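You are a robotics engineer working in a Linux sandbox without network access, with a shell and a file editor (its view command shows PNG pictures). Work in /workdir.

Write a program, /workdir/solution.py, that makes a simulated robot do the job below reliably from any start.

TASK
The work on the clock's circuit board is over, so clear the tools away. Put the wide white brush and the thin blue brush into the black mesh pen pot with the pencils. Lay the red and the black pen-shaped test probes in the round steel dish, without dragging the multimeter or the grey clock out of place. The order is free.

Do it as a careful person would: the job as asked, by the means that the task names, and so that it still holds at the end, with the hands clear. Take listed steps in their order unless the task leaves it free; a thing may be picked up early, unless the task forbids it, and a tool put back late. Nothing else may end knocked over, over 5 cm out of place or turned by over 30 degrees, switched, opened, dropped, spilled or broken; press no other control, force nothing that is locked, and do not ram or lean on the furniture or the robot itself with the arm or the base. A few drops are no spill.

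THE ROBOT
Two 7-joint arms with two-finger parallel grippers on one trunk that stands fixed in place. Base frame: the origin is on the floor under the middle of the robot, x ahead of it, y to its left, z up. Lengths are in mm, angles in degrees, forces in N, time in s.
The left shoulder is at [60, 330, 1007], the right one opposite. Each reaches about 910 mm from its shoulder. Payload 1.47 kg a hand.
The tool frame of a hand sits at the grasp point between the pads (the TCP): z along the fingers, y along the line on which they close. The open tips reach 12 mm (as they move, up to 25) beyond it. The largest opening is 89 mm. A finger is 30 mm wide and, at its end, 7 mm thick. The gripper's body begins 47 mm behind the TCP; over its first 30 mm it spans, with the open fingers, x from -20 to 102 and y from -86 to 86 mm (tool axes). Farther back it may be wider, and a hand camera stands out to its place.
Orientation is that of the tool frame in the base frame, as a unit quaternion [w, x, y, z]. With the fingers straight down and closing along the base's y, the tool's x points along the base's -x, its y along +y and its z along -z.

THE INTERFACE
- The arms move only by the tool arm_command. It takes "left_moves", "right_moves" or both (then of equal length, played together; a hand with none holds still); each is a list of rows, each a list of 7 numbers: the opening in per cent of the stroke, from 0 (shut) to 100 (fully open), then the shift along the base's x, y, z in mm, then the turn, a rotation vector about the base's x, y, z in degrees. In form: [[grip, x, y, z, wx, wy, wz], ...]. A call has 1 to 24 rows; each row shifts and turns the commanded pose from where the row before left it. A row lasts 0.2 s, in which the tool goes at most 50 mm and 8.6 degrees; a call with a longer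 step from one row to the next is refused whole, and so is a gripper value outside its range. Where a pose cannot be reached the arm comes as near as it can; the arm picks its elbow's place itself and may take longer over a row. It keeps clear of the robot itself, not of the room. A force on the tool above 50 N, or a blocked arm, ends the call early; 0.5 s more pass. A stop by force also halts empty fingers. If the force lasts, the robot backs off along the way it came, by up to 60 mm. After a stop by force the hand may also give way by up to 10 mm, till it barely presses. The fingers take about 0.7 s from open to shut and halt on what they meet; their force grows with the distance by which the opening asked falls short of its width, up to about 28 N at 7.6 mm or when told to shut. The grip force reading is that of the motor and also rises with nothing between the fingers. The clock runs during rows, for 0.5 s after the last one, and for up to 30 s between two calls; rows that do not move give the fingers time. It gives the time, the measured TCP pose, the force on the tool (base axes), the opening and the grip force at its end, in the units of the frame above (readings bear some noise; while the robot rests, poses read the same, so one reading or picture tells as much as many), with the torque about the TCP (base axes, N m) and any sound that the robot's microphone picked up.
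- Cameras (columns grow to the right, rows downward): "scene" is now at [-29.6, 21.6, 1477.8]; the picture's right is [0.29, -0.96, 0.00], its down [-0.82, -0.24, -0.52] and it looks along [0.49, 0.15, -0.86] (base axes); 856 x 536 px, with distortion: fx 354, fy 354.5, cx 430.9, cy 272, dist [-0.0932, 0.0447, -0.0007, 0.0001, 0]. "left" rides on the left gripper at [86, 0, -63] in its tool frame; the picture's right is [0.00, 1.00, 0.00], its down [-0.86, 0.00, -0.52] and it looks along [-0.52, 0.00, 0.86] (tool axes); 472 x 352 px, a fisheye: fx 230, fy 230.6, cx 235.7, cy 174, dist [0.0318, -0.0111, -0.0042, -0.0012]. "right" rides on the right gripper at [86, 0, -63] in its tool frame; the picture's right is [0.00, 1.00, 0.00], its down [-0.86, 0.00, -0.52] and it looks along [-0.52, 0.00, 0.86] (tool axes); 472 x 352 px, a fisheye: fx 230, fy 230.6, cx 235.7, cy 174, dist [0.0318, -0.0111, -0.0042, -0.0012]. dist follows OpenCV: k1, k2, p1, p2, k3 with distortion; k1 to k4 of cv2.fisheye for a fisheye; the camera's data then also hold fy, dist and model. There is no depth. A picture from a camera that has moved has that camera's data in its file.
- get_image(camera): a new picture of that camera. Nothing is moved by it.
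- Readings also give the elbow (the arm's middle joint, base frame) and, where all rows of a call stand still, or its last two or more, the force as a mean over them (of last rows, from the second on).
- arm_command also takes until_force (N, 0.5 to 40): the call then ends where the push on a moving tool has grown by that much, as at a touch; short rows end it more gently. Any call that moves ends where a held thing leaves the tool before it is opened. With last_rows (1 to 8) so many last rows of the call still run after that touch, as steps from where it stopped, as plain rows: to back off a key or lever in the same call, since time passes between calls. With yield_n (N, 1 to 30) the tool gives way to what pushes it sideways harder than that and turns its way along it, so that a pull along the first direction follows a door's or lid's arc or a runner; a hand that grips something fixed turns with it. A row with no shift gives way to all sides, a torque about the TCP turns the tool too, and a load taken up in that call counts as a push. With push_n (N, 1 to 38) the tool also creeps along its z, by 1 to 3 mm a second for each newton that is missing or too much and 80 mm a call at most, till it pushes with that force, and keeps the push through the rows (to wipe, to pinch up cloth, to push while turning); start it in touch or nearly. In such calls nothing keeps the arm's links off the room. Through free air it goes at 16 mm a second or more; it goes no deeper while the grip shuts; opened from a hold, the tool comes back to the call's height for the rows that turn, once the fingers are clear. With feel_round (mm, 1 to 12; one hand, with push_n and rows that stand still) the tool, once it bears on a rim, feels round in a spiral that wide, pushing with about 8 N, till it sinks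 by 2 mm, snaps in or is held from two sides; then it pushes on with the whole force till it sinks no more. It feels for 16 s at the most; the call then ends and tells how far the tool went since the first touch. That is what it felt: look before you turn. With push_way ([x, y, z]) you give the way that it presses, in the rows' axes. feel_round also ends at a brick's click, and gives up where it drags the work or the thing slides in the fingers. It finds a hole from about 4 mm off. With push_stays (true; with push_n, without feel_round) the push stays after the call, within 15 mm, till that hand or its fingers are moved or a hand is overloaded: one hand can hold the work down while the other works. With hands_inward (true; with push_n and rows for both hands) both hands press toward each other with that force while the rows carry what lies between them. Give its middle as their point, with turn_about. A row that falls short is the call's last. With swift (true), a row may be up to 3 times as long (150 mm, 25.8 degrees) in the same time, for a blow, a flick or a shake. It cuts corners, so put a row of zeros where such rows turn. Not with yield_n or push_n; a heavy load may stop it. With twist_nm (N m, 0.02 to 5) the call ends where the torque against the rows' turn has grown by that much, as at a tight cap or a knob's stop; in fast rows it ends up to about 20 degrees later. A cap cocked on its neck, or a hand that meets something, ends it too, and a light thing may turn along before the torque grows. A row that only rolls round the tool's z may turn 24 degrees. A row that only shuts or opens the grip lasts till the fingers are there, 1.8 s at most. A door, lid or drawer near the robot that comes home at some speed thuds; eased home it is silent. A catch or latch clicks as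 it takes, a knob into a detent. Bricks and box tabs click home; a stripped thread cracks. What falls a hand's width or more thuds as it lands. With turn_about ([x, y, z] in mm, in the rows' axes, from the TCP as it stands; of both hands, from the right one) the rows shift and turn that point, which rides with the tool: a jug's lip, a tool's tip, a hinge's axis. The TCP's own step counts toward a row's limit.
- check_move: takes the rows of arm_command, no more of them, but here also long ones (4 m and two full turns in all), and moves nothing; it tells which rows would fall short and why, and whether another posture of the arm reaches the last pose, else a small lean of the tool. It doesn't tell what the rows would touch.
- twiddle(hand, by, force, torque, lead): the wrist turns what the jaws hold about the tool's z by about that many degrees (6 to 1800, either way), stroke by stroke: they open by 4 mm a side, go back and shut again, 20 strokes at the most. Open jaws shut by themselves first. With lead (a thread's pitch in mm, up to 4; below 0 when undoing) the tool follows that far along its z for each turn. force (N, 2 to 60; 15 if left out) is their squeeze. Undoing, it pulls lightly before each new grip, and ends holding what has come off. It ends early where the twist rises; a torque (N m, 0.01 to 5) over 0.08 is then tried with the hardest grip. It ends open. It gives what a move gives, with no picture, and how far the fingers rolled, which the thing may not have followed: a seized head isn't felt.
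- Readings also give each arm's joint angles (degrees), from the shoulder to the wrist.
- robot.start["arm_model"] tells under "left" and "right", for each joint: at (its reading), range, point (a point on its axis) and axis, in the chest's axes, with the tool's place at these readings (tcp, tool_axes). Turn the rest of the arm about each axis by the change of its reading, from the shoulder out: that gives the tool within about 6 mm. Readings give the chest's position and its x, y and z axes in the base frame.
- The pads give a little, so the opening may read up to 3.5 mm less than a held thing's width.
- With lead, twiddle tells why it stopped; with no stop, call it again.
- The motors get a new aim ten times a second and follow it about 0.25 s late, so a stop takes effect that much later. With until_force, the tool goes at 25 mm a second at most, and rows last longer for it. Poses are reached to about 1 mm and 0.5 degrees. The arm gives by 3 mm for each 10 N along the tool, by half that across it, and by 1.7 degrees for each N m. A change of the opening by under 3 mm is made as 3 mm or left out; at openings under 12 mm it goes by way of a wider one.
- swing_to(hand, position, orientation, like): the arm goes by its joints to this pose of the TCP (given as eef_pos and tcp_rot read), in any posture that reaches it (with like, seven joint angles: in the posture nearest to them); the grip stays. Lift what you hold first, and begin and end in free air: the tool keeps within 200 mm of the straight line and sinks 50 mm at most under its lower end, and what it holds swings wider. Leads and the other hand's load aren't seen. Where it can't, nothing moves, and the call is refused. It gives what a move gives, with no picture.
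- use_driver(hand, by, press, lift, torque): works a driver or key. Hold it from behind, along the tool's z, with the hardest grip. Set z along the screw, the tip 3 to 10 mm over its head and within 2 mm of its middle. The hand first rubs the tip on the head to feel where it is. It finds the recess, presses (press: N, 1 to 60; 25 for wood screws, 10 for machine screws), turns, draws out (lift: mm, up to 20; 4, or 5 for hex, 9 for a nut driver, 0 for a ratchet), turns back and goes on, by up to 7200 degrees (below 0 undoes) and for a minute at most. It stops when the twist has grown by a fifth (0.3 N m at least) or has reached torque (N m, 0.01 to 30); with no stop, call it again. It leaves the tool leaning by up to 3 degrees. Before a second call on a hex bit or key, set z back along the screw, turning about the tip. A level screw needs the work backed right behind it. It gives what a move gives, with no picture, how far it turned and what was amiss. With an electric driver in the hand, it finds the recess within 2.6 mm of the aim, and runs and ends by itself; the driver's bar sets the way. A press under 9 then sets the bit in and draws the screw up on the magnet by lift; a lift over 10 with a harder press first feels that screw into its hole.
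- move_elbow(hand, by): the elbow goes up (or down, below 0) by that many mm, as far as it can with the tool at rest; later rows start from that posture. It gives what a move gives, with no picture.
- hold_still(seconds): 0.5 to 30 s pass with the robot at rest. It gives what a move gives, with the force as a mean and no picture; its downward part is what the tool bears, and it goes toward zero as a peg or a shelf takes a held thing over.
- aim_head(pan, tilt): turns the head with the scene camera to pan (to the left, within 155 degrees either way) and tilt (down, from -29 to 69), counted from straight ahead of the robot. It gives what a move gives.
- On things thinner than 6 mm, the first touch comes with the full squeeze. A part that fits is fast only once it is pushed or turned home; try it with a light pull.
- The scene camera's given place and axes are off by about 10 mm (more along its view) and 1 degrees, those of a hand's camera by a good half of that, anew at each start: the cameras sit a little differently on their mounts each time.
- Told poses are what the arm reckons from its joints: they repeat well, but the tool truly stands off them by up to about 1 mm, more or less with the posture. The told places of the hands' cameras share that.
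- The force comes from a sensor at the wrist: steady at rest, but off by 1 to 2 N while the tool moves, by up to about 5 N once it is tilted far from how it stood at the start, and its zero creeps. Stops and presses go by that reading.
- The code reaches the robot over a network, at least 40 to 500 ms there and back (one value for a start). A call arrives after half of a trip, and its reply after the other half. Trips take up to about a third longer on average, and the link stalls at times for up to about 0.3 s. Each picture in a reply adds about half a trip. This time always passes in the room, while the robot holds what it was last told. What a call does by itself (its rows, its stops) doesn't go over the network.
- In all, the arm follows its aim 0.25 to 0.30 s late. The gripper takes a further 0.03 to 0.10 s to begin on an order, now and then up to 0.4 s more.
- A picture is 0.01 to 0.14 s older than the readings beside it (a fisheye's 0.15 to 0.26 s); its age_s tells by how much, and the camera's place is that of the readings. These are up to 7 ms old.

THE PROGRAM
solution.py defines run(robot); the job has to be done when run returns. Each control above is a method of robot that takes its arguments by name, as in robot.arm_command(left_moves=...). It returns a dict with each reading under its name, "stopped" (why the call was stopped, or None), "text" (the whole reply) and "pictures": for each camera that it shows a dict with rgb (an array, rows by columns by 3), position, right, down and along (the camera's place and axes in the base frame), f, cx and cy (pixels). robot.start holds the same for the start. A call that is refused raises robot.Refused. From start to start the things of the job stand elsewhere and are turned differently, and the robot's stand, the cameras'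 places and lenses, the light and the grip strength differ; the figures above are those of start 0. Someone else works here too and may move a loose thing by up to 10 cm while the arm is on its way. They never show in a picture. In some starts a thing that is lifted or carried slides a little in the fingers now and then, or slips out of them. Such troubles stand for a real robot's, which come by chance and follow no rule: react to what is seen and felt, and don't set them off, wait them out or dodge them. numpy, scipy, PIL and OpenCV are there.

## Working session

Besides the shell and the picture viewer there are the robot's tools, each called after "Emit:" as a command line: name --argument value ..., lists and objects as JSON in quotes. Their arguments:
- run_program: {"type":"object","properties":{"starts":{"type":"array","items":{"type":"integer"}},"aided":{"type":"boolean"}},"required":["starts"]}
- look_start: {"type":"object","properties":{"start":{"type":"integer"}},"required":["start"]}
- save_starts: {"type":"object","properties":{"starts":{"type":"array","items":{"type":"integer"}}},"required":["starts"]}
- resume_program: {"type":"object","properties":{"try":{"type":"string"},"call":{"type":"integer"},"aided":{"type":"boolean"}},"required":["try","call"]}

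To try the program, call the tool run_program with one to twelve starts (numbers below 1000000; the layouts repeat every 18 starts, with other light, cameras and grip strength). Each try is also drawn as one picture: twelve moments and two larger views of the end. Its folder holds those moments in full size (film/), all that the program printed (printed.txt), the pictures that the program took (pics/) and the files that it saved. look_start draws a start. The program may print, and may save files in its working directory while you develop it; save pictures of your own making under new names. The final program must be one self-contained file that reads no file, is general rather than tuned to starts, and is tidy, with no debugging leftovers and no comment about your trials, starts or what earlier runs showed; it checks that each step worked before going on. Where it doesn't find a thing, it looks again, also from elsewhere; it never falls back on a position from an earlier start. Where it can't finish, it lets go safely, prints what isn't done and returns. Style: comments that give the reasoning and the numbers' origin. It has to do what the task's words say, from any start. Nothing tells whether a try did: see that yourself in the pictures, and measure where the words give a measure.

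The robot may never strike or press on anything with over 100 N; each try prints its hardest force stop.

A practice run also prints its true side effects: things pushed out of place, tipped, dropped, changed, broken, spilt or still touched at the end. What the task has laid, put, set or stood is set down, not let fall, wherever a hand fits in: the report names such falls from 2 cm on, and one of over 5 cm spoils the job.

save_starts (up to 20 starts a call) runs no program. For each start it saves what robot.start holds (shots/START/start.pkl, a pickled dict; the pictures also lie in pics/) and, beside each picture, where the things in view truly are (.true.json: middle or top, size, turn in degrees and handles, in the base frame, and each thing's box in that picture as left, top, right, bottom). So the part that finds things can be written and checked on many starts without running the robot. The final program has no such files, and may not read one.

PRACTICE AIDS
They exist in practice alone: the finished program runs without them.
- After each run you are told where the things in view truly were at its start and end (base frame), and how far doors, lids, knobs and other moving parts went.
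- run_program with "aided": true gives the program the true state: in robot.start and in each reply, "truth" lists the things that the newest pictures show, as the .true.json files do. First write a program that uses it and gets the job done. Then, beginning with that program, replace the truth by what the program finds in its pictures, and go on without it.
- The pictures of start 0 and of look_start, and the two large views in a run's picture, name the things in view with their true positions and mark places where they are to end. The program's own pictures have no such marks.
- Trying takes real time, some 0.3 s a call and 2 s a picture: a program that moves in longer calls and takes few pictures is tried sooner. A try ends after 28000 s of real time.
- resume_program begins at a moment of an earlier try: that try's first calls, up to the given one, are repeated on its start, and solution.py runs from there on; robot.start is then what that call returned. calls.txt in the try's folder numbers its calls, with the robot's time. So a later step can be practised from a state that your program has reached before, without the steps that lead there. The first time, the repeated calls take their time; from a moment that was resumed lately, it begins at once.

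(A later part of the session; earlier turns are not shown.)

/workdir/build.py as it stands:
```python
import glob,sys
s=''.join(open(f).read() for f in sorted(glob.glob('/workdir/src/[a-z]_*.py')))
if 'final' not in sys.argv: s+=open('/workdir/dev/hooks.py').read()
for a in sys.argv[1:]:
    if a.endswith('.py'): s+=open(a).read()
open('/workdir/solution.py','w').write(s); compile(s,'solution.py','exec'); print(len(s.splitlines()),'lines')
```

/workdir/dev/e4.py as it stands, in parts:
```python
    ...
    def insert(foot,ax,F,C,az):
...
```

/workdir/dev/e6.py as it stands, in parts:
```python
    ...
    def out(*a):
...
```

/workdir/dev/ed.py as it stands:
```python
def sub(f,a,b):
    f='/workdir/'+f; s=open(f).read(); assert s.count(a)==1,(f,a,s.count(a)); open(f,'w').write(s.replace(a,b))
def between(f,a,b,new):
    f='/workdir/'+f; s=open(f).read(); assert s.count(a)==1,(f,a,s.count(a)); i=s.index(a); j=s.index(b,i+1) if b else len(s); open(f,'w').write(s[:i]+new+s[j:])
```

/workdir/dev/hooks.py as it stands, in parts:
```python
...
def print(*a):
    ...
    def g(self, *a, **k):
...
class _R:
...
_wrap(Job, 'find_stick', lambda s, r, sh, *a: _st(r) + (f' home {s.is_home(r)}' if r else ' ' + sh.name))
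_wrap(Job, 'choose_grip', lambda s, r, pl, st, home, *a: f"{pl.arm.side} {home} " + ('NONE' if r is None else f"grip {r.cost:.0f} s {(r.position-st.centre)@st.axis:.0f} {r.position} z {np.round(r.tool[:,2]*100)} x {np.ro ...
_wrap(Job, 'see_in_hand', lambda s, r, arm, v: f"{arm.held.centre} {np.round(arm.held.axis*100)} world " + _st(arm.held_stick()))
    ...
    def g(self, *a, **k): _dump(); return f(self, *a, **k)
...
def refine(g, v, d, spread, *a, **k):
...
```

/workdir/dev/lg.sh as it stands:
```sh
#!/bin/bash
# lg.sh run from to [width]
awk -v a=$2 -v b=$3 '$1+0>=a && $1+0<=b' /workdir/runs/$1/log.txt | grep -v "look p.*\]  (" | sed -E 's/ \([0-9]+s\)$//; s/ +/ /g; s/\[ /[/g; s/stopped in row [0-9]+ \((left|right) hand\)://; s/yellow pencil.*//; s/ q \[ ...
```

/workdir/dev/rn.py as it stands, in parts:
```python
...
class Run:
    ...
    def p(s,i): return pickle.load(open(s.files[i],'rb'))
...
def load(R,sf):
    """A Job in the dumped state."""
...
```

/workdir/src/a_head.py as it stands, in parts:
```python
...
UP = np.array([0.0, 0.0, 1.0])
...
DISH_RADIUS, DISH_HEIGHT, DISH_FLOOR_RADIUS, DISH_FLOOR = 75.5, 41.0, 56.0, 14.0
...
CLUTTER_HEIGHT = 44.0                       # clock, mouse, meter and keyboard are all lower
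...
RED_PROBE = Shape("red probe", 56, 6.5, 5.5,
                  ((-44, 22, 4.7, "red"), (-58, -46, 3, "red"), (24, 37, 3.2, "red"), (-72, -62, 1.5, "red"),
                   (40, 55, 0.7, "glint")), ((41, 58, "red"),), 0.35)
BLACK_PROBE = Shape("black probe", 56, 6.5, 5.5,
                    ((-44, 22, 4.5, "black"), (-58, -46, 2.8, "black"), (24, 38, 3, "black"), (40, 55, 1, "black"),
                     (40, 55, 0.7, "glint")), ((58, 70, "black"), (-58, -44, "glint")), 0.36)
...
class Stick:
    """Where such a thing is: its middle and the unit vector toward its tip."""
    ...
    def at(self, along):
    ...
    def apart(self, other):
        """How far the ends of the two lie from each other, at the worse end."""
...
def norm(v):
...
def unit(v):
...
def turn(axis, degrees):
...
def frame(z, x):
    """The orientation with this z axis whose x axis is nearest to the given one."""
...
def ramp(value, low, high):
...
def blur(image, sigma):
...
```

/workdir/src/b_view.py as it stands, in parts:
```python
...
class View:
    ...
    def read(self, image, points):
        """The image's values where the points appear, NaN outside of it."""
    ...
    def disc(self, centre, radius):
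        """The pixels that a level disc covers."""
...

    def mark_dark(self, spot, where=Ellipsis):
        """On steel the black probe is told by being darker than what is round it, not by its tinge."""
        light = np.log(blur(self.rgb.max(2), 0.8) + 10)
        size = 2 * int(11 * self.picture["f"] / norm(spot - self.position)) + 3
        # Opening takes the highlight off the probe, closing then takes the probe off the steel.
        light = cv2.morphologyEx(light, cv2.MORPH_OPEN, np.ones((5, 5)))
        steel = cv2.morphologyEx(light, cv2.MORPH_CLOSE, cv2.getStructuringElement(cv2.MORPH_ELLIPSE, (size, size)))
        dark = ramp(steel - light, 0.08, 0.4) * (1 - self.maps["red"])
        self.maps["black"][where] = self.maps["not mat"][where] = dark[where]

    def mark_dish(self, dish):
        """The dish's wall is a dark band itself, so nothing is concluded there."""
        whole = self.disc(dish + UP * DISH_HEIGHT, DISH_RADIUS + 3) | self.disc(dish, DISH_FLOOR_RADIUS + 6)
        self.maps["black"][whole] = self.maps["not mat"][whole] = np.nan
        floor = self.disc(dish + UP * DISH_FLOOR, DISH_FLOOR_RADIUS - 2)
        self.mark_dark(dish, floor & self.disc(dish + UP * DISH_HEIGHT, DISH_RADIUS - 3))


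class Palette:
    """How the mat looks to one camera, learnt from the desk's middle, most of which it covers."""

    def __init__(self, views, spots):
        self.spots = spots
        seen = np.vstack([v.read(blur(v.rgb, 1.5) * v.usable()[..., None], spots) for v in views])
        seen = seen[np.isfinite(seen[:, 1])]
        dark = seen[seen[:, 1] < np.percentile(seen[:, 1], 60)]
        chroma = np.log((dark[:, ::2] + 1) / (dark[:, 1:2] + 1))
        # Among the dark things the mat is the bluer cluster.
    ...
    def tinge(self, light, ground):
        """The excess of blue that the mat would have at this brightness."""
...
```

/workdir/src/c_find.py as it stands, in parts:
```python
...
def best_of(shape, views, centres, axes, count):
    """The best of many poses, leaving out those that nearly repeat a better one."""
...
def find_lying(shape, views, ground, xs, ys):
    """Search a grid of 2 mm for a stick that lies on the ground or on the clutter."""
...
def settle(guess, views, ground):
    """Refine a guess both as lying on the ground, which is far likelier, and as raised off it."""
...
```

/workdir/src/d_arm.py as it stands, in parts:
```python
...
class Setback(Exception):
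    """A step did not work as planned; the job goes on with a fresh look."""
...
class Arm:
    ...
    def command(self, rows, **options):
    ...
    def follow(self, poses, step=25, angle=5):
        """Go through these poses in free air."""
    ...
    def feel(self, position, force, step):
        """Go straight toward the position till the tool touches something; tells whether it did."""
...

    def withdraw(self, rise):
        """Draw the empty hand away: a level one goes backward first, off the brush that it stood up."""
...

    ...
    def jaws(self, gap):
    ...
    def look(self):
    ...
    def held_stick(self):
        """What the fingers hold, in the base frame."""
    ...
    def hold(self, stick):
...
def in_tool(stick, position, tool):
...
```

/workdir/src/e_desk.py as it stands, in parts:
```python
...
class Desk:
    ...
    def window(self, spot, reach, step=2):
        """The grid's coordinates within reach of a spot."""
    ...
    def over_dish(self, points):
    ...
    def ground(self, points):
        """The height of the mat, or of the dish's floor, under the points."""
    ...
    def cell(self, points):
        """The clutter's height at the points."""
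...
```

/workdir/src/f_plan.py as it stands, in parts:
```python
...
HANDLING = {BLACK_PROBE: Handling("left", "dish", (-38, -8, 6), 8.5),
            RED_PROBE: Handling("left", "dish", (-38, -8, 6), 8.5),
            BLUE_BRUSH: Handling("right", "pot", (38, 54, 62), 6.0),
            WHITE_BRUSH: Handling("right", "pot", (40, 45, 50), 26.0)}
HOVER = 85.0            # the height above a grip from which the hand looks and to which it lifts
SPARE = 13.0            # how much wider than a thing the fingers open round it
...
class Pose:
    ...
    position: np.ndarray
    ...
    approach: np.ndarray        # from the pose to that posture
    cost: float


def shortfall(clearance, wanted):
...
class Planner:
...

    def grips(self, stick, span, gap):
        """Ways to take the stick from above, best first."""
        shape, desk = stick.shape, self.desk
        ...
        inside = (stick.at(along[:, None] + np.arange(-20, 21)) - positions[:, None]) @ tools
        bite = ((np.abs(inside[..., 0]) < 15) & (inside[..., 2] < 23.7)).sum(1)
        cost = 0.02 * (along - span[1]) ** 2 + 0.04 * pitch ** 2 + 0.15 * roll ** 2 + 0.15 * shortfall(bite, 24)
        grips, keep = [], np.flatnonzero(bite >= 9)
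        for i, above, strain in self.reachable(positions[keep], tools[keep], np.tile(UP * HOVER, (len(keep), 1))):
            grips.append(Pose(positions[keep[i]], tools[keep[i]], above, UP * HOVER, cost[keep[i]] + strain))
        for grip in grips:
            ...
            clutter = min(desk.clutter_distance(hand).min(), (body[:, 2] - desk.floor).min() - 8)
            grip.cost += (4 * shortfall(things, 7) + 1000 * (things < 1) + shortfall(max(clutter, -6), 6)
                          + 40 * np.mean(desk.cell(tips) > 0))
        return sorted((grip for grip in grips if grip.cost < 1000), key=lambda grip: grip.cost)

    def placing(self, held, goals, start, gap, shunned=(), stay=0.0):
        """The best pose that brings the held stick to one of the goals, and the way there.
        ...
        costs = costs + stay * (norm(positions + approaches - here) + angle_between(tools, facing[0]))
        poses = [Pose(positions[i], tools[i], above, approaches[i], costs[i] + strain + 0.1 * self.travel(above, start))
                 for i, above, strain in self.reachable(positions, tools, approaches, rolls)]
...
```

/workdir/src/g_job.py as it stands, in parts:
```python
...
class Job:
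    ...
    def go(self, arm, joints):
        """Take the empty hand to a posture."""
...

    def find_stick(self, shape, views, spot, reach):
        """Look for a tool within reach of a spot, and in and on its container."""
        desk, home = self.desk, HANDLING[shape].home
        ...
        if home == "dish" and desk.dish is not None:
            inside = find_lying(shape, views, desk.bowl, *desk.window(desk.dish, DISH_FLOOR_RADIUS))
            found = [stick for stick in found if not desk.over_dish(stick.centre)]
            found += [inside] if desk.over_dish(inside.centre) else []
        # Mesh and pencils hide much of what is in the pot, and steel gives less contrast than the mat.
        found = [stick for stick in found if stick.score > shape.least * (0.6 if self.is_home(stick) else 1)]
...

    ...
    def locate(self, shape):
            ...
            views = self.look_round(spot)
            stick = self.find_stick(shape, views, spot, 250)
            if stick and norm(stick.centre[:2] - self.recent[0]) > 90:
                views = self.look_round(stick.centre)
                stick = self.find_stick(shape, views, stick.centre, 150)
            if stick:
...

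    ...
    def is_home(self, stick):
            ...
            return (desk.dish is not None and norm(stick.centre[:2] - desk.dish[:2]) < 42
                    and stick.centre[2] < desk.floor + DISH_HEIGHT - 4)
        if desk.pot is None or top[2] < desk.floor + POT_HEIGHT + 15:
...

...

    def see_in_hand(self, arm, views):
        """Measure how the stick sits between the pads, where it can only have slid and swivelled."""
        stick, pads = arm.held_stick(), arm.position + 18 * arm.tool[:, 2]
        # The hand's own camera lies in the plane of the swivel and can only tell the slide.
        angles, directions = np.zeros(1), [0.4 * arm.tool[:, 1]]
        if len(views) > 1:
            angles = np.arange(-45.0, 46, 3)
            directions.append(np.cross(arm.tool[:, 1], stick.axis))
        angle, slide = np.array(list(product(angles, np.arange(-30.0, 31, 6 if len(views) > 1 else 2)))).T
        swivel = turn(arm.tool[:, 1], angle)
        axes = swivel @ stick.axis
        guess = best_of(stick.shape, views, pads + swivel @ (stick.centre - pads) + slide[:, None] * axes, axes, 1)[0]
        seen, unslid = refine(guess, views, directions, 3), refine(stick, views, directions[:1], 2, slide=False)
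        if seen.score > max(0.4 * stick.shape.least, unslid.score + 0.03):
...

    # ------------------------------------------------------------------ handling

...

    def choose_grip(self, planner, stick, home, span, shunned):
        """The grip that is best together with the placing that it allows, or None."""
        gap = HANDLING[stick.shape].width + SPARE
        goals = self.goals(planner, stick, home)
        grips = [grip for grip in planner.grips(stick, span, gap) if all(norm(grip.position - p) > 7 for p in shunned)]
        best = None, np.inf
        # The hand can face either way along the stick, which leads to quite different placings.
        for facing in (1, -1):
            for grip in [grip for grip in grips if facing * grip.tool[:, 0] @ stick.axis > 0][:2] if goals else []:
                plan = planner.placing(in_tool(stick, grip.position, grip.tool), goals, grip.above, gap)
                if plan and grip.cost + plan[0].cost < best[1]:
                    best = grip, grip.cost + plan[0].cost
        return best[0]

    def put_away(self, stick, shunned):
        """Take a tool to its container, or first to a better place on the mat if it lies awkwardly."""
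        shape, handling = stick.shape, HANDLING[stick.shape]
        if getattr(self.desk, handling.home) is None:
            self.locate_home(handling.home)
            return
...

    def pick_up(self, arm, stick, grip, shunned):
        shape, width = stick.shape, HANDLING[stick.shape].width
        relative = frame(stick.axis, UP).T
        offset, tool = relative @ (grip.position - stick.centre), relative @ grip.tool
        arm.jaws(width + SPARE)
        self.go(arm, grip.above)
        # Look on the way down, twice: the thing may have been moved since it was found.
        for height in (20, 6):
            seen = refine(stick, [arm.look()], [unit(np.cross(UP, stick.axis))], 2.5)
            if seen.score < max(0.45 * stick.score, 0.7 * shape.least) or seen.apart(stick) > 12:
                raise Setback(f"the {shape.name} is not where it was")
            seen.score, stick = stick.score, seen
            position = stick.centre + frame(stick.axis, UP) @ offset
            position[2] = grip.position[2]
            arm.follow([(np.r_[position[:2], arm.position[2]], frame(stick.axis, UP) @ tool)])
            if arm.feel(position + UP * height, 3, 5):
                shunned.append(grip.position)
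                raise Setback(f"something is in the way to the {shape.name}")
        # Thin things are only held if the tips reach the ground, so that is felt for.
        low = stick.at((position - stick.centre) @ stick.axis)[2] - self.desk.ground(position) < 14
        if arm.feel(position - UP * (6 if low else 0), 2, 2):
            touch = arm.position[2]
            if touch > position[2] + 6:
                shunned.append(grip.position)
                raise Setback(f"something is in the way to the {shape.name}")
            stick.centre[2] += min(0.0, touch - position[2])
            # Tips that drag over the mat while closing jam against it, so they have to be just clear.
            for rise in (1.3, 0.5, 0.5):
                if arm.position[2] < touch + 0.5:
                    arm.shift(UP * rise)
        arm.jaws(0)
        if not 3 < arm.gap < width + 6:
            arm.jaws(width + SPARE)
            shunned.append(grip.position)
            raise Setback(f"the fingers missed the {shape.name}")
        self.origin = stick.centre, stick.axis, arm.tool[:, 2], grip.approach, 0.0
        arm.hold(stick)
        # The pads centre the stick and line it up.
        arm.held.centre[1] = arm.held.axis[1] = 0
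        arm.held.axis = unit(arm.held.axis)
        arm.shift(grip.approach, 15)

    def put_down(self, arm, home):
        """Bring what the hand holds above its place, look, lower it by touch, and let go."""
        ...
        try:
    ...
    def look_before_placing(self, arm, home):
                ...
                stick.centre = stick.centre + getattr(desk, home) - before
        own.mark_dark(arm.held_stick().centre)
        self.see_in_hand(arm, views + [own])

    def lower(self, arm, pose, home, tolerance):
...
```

```bash
cd /workdir && python - <<'EOF'
import sys; sys.path.insert(0,'dev')
from ed import *
F='src/g_job.py'
sub(F,'''    def find_stick(self, shape, views, spot, reach):
        """Look for a tool within reach of a spot, and in and on its container."""''','''    def find_stick(self, shape, views, spot, reach, last=None):
        """Look for a tool within reach of a spot, in and on its container, and where it last was."""''')
sub(F,'''            inside = find_lying(shape, views, desk.bowl, *desk.window(desk.dish, DISH_FLOOR_RADIUS))
            found = [stick for stick in found if not desk.over_dish(stick.centre)]
            found += [inside] if desk.over_dish(inside.centre) else []
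''','''            inside = [find_lying(shape, views, desk.bowl, *desk.window(desk.dish, DISH_FLOOR_RADIUS))]
            inside += [settle(last, views, desk.bowl)] if last and desk.over_dish(last.centre) else []
            found = ([stick for stick in found if not desk.over_dish(stick.centre)]
                     + [stick for stick in inside if desk.over_dish(stick.centre)])
''')
sub(F,"stick = self.find_stick(shape, views, spot, 250)","stick = self.find_stick(shape, views, spot, 250, last)")
sub(F,"stick = self.find_stick(shape, views, stick.centre, 150)","stick = self.find_stick(shape, views, stick.centre, 150, last)")
sub(F,"desk.floor + DISH_HEIGHT - 4)","desk.floor + DISH_HEIGHT - 6)")
between(F,'    def see_in_hand','    # ------------------------------------------------------------------ handling','''    def see_in_hand(self, arm, views):
        """Measure how the stick sits between the pads, where it can only have slid and swivelled."""
        stick, pads = arm.held_stick(), arm.position + 18 * arm.tool[:, 2]
        directions = [0.4 * arm.tool[:, 1], np.cross(arm.tool[:, 1], stick.axis)]
        angle, slide = np.array(list(product(np.arange(-45.0, 46, 3), np.arange(-30.0, 31, 6)))).T
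        swivel = turn(arm.tool[:, 1], angle)
        axes = swivel @ stick.axis
        guess = best_of(stick.shape, views, pads + swivel @ (stick.centre - pads) + slide[:, None] * axes, axes, 1)[0]
        seen, unslid = refine(guess, views, directions, 3), refine(stick, views, directions[:1], 2, slide=False)
        if seen.score > max(0.4 * stick.shape.least, unslid.score + 0.03):
            arm.hold(seen)

''')
between(F,'    def choose_grip','    def put_away','''    def choose_grip(self, planner, stick, home, span, shunned):
        """The grip that is best together with the placing that it allows, or None."""
        goals, grips = self.goals(planner, stick, home), []
        # A narrow opening has to be aimed better, so it is only taken where a wide one has no room.
        for spare, cost in ((SPARE, 0), (SPARE / 2, 25)):
            if not grips or grips[0].cost > cost:
                grips += planner.grips(stick, span, HANDLING[stick.shape].width + spare, cost)
                grips = sorted((grip for grip in grips if all(norm(grip.position - p) > 7 for p in shunned)),
                               key=lambda grip: grip.cost)
        best = None, np.inf
        # The hand can face either way along the stick, which leads to quite different placings.
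        for facing in (1, -1):
            for grip in [grip for grip in grips if facing * grip.tool[:, 0] @ stick.axis > 0][:2] if goals else []:
                plan = planner.placing(in_tool(stick, grip.position, grip.tool), goals, grip.above, grip.gap)
                if plan and grip.cost + plan[0].cost < best[1]:
                    best = grip, grip.cost + plan[0].cost
        return best[0]

''')
between(F,'    def pick_up','    def put_down','''    def pick_up(self, arm, stick, grip, shunned):
        """Go down round the tool, close the fingers and lift it."""
        shape, handling, desk = stick.shape, HANDLING[stick.shape], self.desk
        relative = frame(stick.axis, UP).T
        offset, tool = relative @ (grip.position - stick.centre), relative @ grip.tool
        arm.jaws(grip.gap)
        self.go(arm, grip.above)
        # Look on the way down, twice: the thing may have been moved since it was found.
        for height in (20, 6):
            stick = self.see_again(arm, stick)
            position = stick.centre + frame(stick.axis, UP) @ offset
            position[2] = grip.position[2]
            arm.follow([(np.r_[position[:2], arm.position[2]], frame(stick.axis, UP) @ tool)])
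            if arm.feel(position + UP * height, 3, 5):
                shunned.append(grip.position)
                raise Setback(f"something is in the way to the {shape.name}")
        # Thin things are only held if the tips reach the ground, so that is felt for.
        low = stick.at((position - stick.centre) @ stick.axis)[2] - desk.ground(position) < 14
        if arm.feel(position - UP * (6 if low else 0), 2, 2):
            if arm.position[2] > position[2] + 6:
                shunned.append(grip.position)
                raise Setback(f"something is in the way to the {shape.name}")
            stick.centre[2] += min(0.0, arm.position[2] - position[2])
            if low:
                arm.press()
        arm.jaws(0)
        if not 3 < arm.gap < handling.width + 6:
            arm.jaws(grip.gap)
            shunned.append(grip.position)
            raise Setback(f"the fingers missed the {shape.name}")
        self.origin = stick.centre, stick.axis, arm.tool[:, 2], grip.approach, 0.0
        arm.hold(stick)
        # The pads centre the stick and line it up.
        arm.held.centre[1] = arm.held.axis[1] = 0
        arm.held.axis = unit(arm.held.axis)
        # A lead may be caught under the meter and would tow it. The leads run to the desk's front
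        # edge, so once a probe is above the clutter, it goes toward that edge as it rises.
        slack = np.clip(arm.position[0] - desk.front - 100, 0, 45) if handling.home == "dish" else 0
        arm.follow([(arm.position + UP * CLUTTER_HEIGHT, arm.tool), (arm.position + grip.approach - [slack, 0, 0], arm.tool)], 15)

    def see_again(self, arm, stick):
        """The stick as the hand that is over it sees it, which is best across its length."""
        view = arm.look()
        if self.desk.dish is not None:
            view.mark_dish(self.desk.dish)
        seen = refine(stick, [view], [unit(np.cross(UP, stick.axis))], 2.5)
        if seen.score < max(0.45 * stick.score, 0.7 * stick.shape.least) or seen.apart(stick) > 15:
            raise Setback(f"the {stick.shape.name} is not where it was")
        return Stick(stick.shape, seen.at((stick.centre - seen.centre) @ seen.axis), seen.axis, stick.score)

''')
sub(F,'''        own.mark_dark(arm.held_stick().centre)
        self.see_in_hand(arm, views + [own])
''','''        if views:
            self.see_in_hand(arm, views + [own])
''')
F='src/f_plan.py'
sub(F,'''    cost: float

''','''    gap: float                  # the fingers' opening on that line
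    cost: float

''')
sub(F,'''    def grips(self, stick, span, gap):
        """Ways to take the stick from above, best first."""''','''    def grips(self, stick, span, gap, least_cost):
        """Ways to take the stick from above."""''')
sub(F,'''        bite = ((np.abs(inside[..., 0]) < 15) & (inside[..., 2] < 23.7)).sum(1)
        cost = 0.02 * (along - span[1]) ** 2 + 0.04 * pitch ** 2 + 0.15 * roll ** 2 + 0.15 * shortfall(bite, 24)
        grips, keep = [], np.flatnonzero(bite >= 9)''','''        bite = ((np.abs(inside[..., 0]) < 15) & (inside[..., 2] < PAD_END)).sum(1)
        cost = least_cost + 0.02 * (along - span[1]) ** 2 + 0.04 * pitch ** 2 + 0.15 * roll ** 2 + 0.25 * shortfall(bite, 24)
        grips, keep = [], np.flatnonzero(bite >= 6)''')
sub(F,"above, UP * HOVER, cost[keep[i]] + strain))","above, UP * HOVER, gap, cost[keep[i]] + strain))")
sub(F,'''            grip.cost += (4 * shortfall(things, 7) + 1000 * (things < 1) + shortfall(max(clutter, -6), 6)
                          + 40 * np.mean(desk.cell(tips) > 0))
        return sorted((grip for grip in grips if grip.cost < 1000), key=lambda grip: grip.cost)''','''            # The map also shows clutter where the mat is merely hidden, so that never rules a grip out.
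            grip.cost += (4 * shortfall(things, 7) + 1000 * (things < 1) + shortfall(max(clutter, -2), 6)
                          + 80 * ramp(clutter, -2, -10) + 40 * np.mean(desk.cell(tips) > 0))
        return [grip for grip in grips if grip.cost < 1000]''')
sub(F,"above, approaches[i], costs[i] + strain","above, approaches[i], gap, costs[i] + strain")
sub(F,"HOVER = 85.0 ","PAD_END = 23.2          # beyond the TCP; the pads end 2 mm short of the finger tips\nHOVER = 85.0 ")
F='src/d_arm.py'
sub(F,'''    def withdraw(self''','''    def press(self):
        """Bear on the ground with some 5 N. Tips that merely touch it ride up over a thin brush."""
        self.command([[self.grip, 0, 0, -3, 0, 0, 0]])

    def withdraw(self''')
F='src/b_view.py'
between(F,'    def mark_dark','\n\nclass Palette','''    def mark_dish(self, dish):
        """On steel the black probe is told by being darker than what is round it, not by its tinge."""
        light = np.log(blur(self.rgb.max(2), 0.8) + 10)
        size = 2 * int(11 * self.picture["f"] / norm(dish - self.position)) + 3
        # Opening takes the highlight off the probe, closing then takes the probe off the steel.
        light = cv2.morphologyEx(light, cv2.MORPH_OPEN, np.ones((5, 5)))
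        steel = cv2.morphologyEx(light, cv2.MORPH_CLOSE, cv2.getStructuringElement(cv2.MORPH_ELLIPSE, (size, size)))
        dark = ramp(steel - light, 0.08, 0.4) * (1 - self.maps["red"])
        # The dish's wall is a dark band itself, so nothing is concluded there.
        whole = self.disc(dish + UP * DISH_HEIGHT, DISH_RADIUS + 3) | self.disc(dish, DISH_FLOOR_RADIUS + 6)
        floor = self.disc(dish + UP * DISH_FLOOR, DISH_FLOOR_RADIUS - 2) & self.disc(dish + UP * DISH_HEIGHT, DISH_RADIUS - 3)
        self.maps["black"][whole] = self.maps["not mat"][whole] = np.where(floor, dark, np.nan)[whole]
''')
F='dev/hooks.py'
sub(F,'''f"grip {r.cost:.0f} s''','''f"grip {r.cost:.0f} gap {r.gap:.0f} s''')
EOF
cat > dev/w9.py <<'EOF'
exec(open('/workdir/dev/rn.py').read())
# see_again with the dish marked, on all approach pictures of the black probe
for r in '008_start0 009_start1 009_start2 009_start3 009_start4 009_start5 009_start6 010_start7 010_start8 010_start9 010_start10'.split():
    R=Run(r); line=r; n=0
    for l in R.log.splitlines():
        m=re.search(r'look p(\d+)',l)
        if m: i=int(m.group(1))
        m=re.search(r'find_home dish True \[([^\]]*)\]',l)
        if m: dish=np.array(m.group(1).split(),float)
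        m=re.search(r'find_stick black probe \[([^\]]*)\] \[([^\]]*)\] sc ([\d.]+)',l)
        if m: s=Stick(BLACK_PROBE,np.array(m.group(1).split(),float),unit(np.array(m.group(2).split(),float)),float(m.group(3)))
        m=re.search(r'seen black probe .* sc ([\d.]+)',l)
        if m and not R.p(i)['held'] and n<6:
            v=R.v(i); v.mark_dish(dish); g=refine(s,[v],[unit(np.cross(UP,s.axis))],2.5); n+=1
            line+=f' | {s.score:.2f}: {m.group(1)}->{g.score:.2f} ap {g.apart(s):.0f}'
    print(line)
EOF
python dev/w9.py
```

```text
008_start0 | 0.68: 0.91->0.91 ap 3 | 0.68: 0.95->0.91 ap 3
009_start1 | 0.72: 0.97->0.95 ap 4 | 0.72: 1.15->1.01 ap 1
009_start2 | 0.83: 1.02->0.92 ap 2 | 0.83: 1.21->0.94 ap 2
009_start3 | 0.73: 0.79->0.84 ap 10 | 0.75: 0.86->0.84 ap 2 | 0.75: 0.71->0.76 ap 3 | 0.71: 0.91->0.87 ap 7 | 0.71: 0.56->0.69 ap 5
009_start4 | 0.80: 0.95->0.97 ap 1 | 0.80: 0.86->0.75 ap 3
009_start5 | 0.72: 0.97->0.92 ap 3 | 0.72: 1.05->0.89 ap 4
009_start6 | 0.78: 0.97->0.72 ap 2 | 0.78: 0.85->0.36 ap 3
010_start7 | 0.85: 1.10->1.10 ap 3 | 0.85: 1.14->1.14 ap 2
010_start8 | 0.68: 0.85->0.82 ap 1 | 0.68: 0.90->0.91 ap 8 | 0.80: 0.11->0.82 ap 0 | 0.73: 0.12->0.79 ap 0 | 0.75: 0.11->0.78 ap 1 | 0.74: 0.12->0.81 ap 1
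010_start9 | 0.88: 1.01->1.01 ap 2 | 0.88: 1.11->1.12 ap 2
010_start10 | 0.83: 0.87->0.87 ap 2 | 0.83: 0.87->0.87 ap 2
```

```bash
cd /workdir && python - <<'EOF'
import sys; sys.path.insert(0,'dev')
from ed import *
sub('src/g_job.py','''        if self.desk.dish is not None:
            view.mark_dish(self.desk.dish)
        seen =''','''        if self.desk.over_dish(stick.centre):
            view.mark_dish(self.desk.dish)
        seen =''')
EOF
python build.py && python - <<'EOF'
exec(open('/workdir/dev/rn.py').read())
R=Run('010_start10')
for sf,sh,side,home in (('s0114.pkl',BLACK_PROBE,'left','dish'),('s0198.pkl',RED_PROBE,'left','dish')):
    J=load(R,sf); t=time.time(); s=J.desk.sticks[sh]; g=J.choose_grip(J.planners[side],s,home,HANDLING[sh].span,[])
    print(g.cost,g.gap,(g.position-s.centre)@s.axis,g.tool[:,2],time.time()-t)
EOF
```

```text
1624 lines
2.48 21.5 -5.999999999892869 [ 0.07  0.02 -1.  ] 2.912978410720825
123.12562802269345 15.0 -1.9999999999642855 [ 0.  0. -1.] 9.299135208129883
```

Emit:
run_program --starts '[10,8,11,12]' --aided true

```text
start 10: the program ran to its end; ended at 786 s after 365 calls; force stops 0; side effects: none; picture: runs/013_start10/film.png
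truly, at the start (base frame, mm): flat brush middle [629.0, 156.0, 774.0], turned 171.0 degrees; pen pot middle [582.0, -79.0, 802.0], turned -132.0 degrees; fine brush middle [490.0, -42.0, 756.0], turned -91.0 degrees; test probe middle [607.0, 321.0, 759.0], turned -88.0 degrees; steel parts dish middle [580.0, 510.0, 774.0], turned -90.0 degrees; test probe middle [730.0, 588.0, 759.0], turned 103.0 degrees; multimeter middle [513.0, 358.0, 769.0], turned 89.0 degrees; alarm clock middle [655.0, 246.0, 772.0], turned -95.0 degrees; short pencil middle [577.0, -91.0, 823.0], turned -132.0 degrees; short pencil middle [587.0, -67.0, 823.0], turned -132.0 degrees; range dial middle [517.0, 359.0, 786.0], turned to 135.0 degrees (shut 0.0, open 270.0); computer mouse middle [597.0, 61.0, 773.0], turned -91.0 degrees; test lead plug middle [551.0, 367.0, 791.0], turned 89.0 degrees; test lead plug middle [565.0, 367.0, 791.0], turned 89.0 degrees; menu mouse button middle [635.0, 44.0, 775.0], slid to -0.0 (shut 0.0, open 1.0); main mouse button middle [636.0, 76.0, 775.0], slid to -0.0 (shut 0.0, open 1.0)
truly, at the end (base frame, mm): flat brush middle [579.0, -98.0, 835.0], turned -147.0 degrees; pen pot middle [583.0, -79.0, 802.0], turned -132.0 degrees; fine brush middle [583.0, -47.0, 841.0], turned 85.0 degrees; test probe middle [577.0, 523.0, 773.0], turned 24.0 degrees; steel parts dish middle [578.0, 509.0, 774.0], turned -90.0 degrees; test probe middle [590.0, 500.0, 773.0], turned 24.0 degrees; multimeter middle [516.0, 361.0, 769.0], turned 89.0 degrees; alarm clock middle [655.0, 246.0, 772.0], turned -95.0 degrees; range dial middle [519.0, 361.0, 786.0], turned to 135.0 degrees (shut 0.0, open 270.0); test lead plug middle [553.0, 369.0, 791.0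], turned 89.0 degrees; test lead plug middle [567.0, 369.0, 791.0], turned 89.0 degrees; test lead middle [500.0, 361.0, 753.0]; test lead middle [463.0, 385.0, 684.0]; ribbon cable middle [617.0, 246.0, 777.0], its own corners [[614.0, 254.0, 762.0], [614.0, 237.0, 762.0], [627.0, 237.0, 788.0], [628.0, 254.0, 788.0]], 53% lying open; short pencil middle [576.0, -88.0, 822.0], turned -124.0 degrees; plastic jug middle [684.0, -363.0, 818.0], turned -10.0 degrees
truly, parts that move: range dial turns from 0 (shut) to 270 (open) degrees: 135 at the start, 135 to 135 on the way, 135 at the end; menu mouse button slides from 0 (shut) to 1 (open) mm: -0 at the start, -0 to -0 on the way, -0 at the end; main mouse button slides from 0 (shut) to 1 (open) mm: -0 at the start, -0 to -0 on the way, -0 at the end; keypad enter key slides from 0 (shut) to 4 (open) mm: -0 at the start, -0 to -0 on the way, -0 at the end; keypad period key slides from 0 (shut) to 4 (open) mm: -0 at the start, -0 to -0 on the way, -0 at the end; keypad three key slides from 0 (shut) to 4 (open) mm: -0 at the start, -0 to -0 on the way, -0 at the end; scroll wheel turns from 0 (shut) to 360 (open) degrees: -0 at the start, -0 to -0 on the way, -0 at the end; keypad plus key slides from 0 (shut) to 4 (open) mm: -0 at the start, -0 to -0 on the way, -0 at the end
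329 Setback: the fingers missed the blue brush.
380 Setback: the fingers missed the blue brush.
422 Setback: the blue brush is not where it was.
474 Setback: the fingers missed the blue brush.

start 8: the program ran to its end; ended at 580 s after 259 calls; force stops 0; side effects: none; picture: runs/013_start8/film.png
truly, at the start (base frame, mm): flat brush middle [629.0, 106.0, 774.0], turned 171.0 degrees; pen pot middle [535.0, -195.0, 802.0], turned -12.0 degrees; fine brush middle [467.0, -143.0, 756.0], turned 89.0 degrees; test probe middle [607.0, 271.0, 759.0], turned -88.0 degrees; steel parts dish middle [580.0, 460.0, 774.0], turned -90.0 degrees; test probe middle [744.0, 452.0, 758.0], turned -179.0 degrees; multimeter middle [510.0, 299.0, 766.0], turned -50.0 degrees; alarm clock middle [655.0, 196.0, 772.0], turned -95.0 degrees; test lead plug middle [476.0, 259.0, 787.0], turned -50.0 degrees; test lead plug middle [486.0, 268.0, 787.0], turned -50.0 degrees; short pencil middle [548.0, -193.0, 823.0], turned -12.0 degrees; short pencil middle [522.0, -197.0, 823.0], turned -12.0 degrees; range dial middle [507.0, 296.0, 783.0], turned to 135.0 degrees (shut 0.0, open 270.0); menu mouse button middle [635.0, -6.0, 775.0], slid to -0.0 (shut 0.0, open 1.0); computer mouse middle [597.0, 11.0, 773.0], turned -91.0 degrees; main mouse button middle [636.0, 26.0, 775.0], slid to -0.0 (shut 0.0, open 1.0)
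truly, at the end (base frame, mm): flat brush middle [516.0, -207.0, 835.0], turned 166.0 degrees; pen pot middle [536.0, -195.0, 802.0], turned -12.0 degrees; fine brush middle [513.0, -219.0, 840.0], turned -140.0 degrees; test probe middle [571.0, 478.0, 776.0], turned 28.0 degrees; steel parts dish middle [580.0, 460.0, 774.0], turned -90.0 degrees; test probe middle [592.0, 455.0, 773.0], turned 42.0 degrees; multimeter middle [510.0, 299.0, 766.0], turned -50.0 degrees; alarm clock middle [655.0, 196.0, 772.0], turned -95.0 degrees; short pencil middle [524.0, -194.0, 822.0], turned -26.0 degrees; test lead plug middle [486.0, 268.0, 787.0], turned -50.0 degrees; test lead plug middle [476.0, 259.0, 787.0], turned -50.0 degrees; range dial middle [507.0, 296.0, 783.0], turned to 135.0 degrees (shut 0.0, open 270.0); short pencil middle [548.0, -193.0, 822.0], turned -12.0 degrees; test lead middle [502.0, 341.0, 755.0]; test lead middle [542.0, 379.0, 765.0]; travel adaptor middle [499.0, 686.0, 798.0], turned -90.0 degrees
truly, parts that move: range dial turns from 0 (shut) to 270 (open) degrees: 135 at the start, 135 to 135 on the way, 135 at the end; menu mouse button slides from 0 (shut) to 1 (open) mm: -0 at the start, -0 to -0 on the way, -0 at the end; main mouse button slides from 0 (shut) to 1 (open) mm: -0 at the start, -0 to -0 on the way, -0 at the end; keypad enter key slides from 0 (shut) to 4 (open) mm: -0 at the start, -0 to -0 on the way, -0 at the end; keypad period key slides from 0 (shut) to 4 (open) mm: -0 at the start, -0 to -0 on the way, -0 at the end; keypad three key slides from 0 (shut) to 4 (open) mm: -0 at the start, -0 to -0 on the way, -0 at the end; scroll wheel turns from 0 (shut) to 360 (open) degrees: -0 at the start, -0 to -0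 on the way, -0 at the end; keypad plus key slides from 0 (shut) to 4 (open) mm: -0 at the start, -0 to -0 on the way, -0 at the end

start 11: the program ran to its end; ended at 961 s after 449 calls; force stops 0; side effects: fine brush on the floor; meter was pushed out of place; fine brush was dropped, not set down; picture: runs/013_start11/film.png
truly, at the start (base frame, mm): flat brush middle [679.0, 106.0, 774.0], turned 171.0 degrees; pen pot middle [656.0, -258.0, 802.0], turned 115.0 degrees; fine brush middle [559.0, -131.0, 756.0], turned -20.0 degrees; test probe middle [657.0, 271.0, 759.0], turned -88.0 degrees; steel parts dish middle [630.0, 460.0, 774.0], turned -90.0 degrees; test probe middle [703.0, 350.0, 758.0], turned -90.0 degrees; multimeter middle [540.0, 284.0, 768.0], turned 158.0 degrees; alarm clock middle [705.0, 196.0, 772.0], turned -95.0 degrees; range dial middle [542.0, 289.0, 785.0], turned to 135.0 degrees (shut 0.0, open 270.0); test lead plug middle [546.0, 323.0, 788.0], turned 158.0 degrees; test lead plug middle [552.0, 336.0, 788.0], turned 158.0 degrees; test lead middle [533.0, 325.0, 710.0]; ribbon cable middle [667.0, 196.0, 777.0], its own corners [[664.0, 204.0, 762.0], [664.0, 187.0, 762.0], [677.0, 187.0, 788.0], [678.0, 204.0, 788.0]], 53% lying open; clock circuit board middle [649.0, 189.0, 757.0], turned -90.0 degrees; computer mouse middle [647.0, 11.0, 773.0], turned -91.0 degrees; short pencil middle [647.0, -249.0, 823.0], turned 115.0 degrees
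truly, at the end (base frame, mm): flat brush middle [639.0, -281.0, 845.0], turned -92.0 degrees; pen pot middle [656.0, -258.0, 802.0], turned 115.0 degrees; fine brush middle [470.0, -114.0, 51.0], turned 166.0 degrees; test probe middle [629.0, 492.0, 781.0], turned 29.0 degrees; steel parts dish middle [639.0, 470.0, 774.0], turned -89.0 degrees; test probe middle [650.0, 463.0, 773.0], turned 33.0 degrees; multimeter middle [579.0, 375.0, 792.0], turned 140.0 degrees; alarm clock middle [705.0, 196.0, 772.0], turned -95.0 degrees; test lead plug middle [591.0, 399.0, 828.0], turned 140.0 degrees; test lead plug middle [599.0, 409.0, 833.0], turned 140.0 degrees; range dial middle [578.0, 372.0, 809.0], turned to 135.0 degrees (shut 0.0, open 270.0); test lead middle [601.0, 468.0, 787.0]; short pencil middle [647.0, -249.0, 823.0], turned 115.0 degrees; short pencil middle [665.0, -267.0, 823.0], turned 115.0 degrees; test lead middle [521.0, 391.0, 701.0]; travel adaptor middle [549.0, 686.0, 798.0], turned -90.0 degrees
truly, parts that move: range dial turns from 0 (shut) to 270 (open) degrees: 135 at the start, 135 to 135 on the way, 135 at the end; menu mouse button slides from 0 (shut) to 1 (open) mm: -0 at the start, -0 to -0 on the way, -0 at the end; main mouse button slides from 0 (shut) to 1 (open) mm: -0 at the start, -0 to -0 on the way, -0 at the end; keypad enter key slides from 0 (shut) to 4 (open) mm: -0 at the start, -0 to -0 on the way, -0 at the end; keypad period key slides from 0 (shut) to 4 (open) mm: -0 at the start, -0 to -0 on the way, -0 at the end; keypad zero key slides from 0 (shut) to 4 (open) mm: -0 at the start, -0 to -0 on the way, -0 at the end; keypad three key slides from 0 (shut) to 4 (open) mm: -0 at the start, -0 to -0 on the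 way, -0 at the end; scroll wheel turns from 0 (shut) to 360 (open) degrees: -0 at the start, -0 to -0 on the way, -0 at the end
265 Setback: the red probe slipped out of the fingers.
436 Setback: no way to put the blue brush in its place.
528 Setback: no way to put the blue brush in its place.
620 Setback: no way to put the blue brush in its place.
961 Not done: the blue brush is not in the pot.

start 12: the program ran to its end; ended at 707 s after 314 calls; force stops 0; side effects: none; picture: runs/013_start12/film.png
truly, at the start (base frame, mm): flat brush middle [629.0, 107.0, 774.0], turned 171.0 degrees; pen pot middle [529.0, -192.0, 802.0], turned 15.0 degrees; fine brush middle [574.0, -112.0, 756.0], turned 180.0 degrees; test probe middle [607.0, 271.0, 759.0], turned -88.0 degrees; steel parts dish middle [580.0, 460.0, 774.0], turned -90.0 degrees; test probe middle [766.0, 501.0, 759.0], turned 53.0 degrees; multimeter middle [512.0, 270.0, 766.0], turned -20.0 degrees; alarm clock middle [655.0, 196.0, 772.0], turned -95.0 degrees; test lead plug middle [502.0, 218.0, 787.0], turned -20.0 degrees; test lead plug middle [507.0, 231.0, 787.0], turned -20.0 degrees; range dial middle [511.0, 266.0, 783.0], turned to 135.0 degrees (shut 0.0, open 270.0); test lead middle [578.0, 340.0, 755.0]; ribbon cable middle [617.0, 196.0, 777.0], its own corners [[614.0, 204.0, 762.0], [614.0, 187.0, 762.0], [627.0, 188.0, 788.0], [628.0, 205.0, 788.0]], 53% lying open; clock circuit board middle [599.0, 190.0, 757.0], turned -90.0 degrees; short pencil middle [518.0, -199.0, 823.0], turned 15.0 degrees; short pencil middle [540.0, -185.0, 823.0], turned 15.0 degrees
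truly, at the end (base frame, mm): flat brush middle [526.0, -169.0, 846.0], turned 160.0 degrees; pen pot middle [529.0, -192.0, 802.0], turned 16.0 degrees; fine brush middle [543.0, -208.0, 830.0], turned -18.0 degrees; test probe middle [572.0, 470.0, 775.0], turned 40.0 degrees; steel parts dish middle [579.0, 459.0, 774.0], turned -91.0 degrees; test probe middle [589.0, 458.0, 773.0], turned 48.0 degrees; multimeter middle [512.0, 270.0, 766.0], turned -20.0 degrees; alarm clock middle [655.0, 196.0, 772.0], turned -95.0 degrees; short pencil middle [522.0, -202.0, 822.0], turned -8.0 degrees; short pencil middle [540.0, -187.0, 822.0], turned 15.0 degrees; range dial middle [511.0, 266.0, 783.0], turned to 135.0 degrees (shut 0.0, open 270.0); test lead middle [491.0, 352.0, 740.0]; test lead plug middle [507.0, 231.0, 787.0], turned -20.0 degrees; test lead plug middle [502.0, 218.0, 787.0], turned -20.0 degrees; travel adaptor middle [499.0, 686.0, 798.0], turned -90.0 degrees; phone charger middle [547.0, 690.0, 818.0], turned -90.0 degrees
truly, parts that move: range dial turns from 0 (shut) to 270 (open) degrees: 135 at the start, 135 to 135 on the way, 135 at the end; menu mouse button slides from 0 (shut) to 1 (open) mm: -0 at the start, -0 to -0 on the way, -0 at the end; main mouse button slides from 0 (shut) to 1 (open) mm: -0 at the start, -0 to -0 on the way, -0 at the end; keypad enter key slides from 0 (shut) to 4 (open) mm: -0 at the start, -0 to -0 on the way, -0 at the end; keypad period key slides from 0 (shut) to 4 (open) mm: -0 at the start, -0 to -0 on the way, -0 at the end; keypad zero key slides from 0 (shut) to 4 (open) mm: -0 at the start, -0 to -0 on the way, -0 at the end; keypad three key slides from 0 (shut) to 4 (open) mm: -0 at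 the start, -0 to -0 on the way, -0 at the end; scroll wheel turns from 0 (shut) to 360 (open) degrees: -0 at the start, -0 to -0 on the way, -0 at the end
318 Setback: the black probe is not where it was.
```

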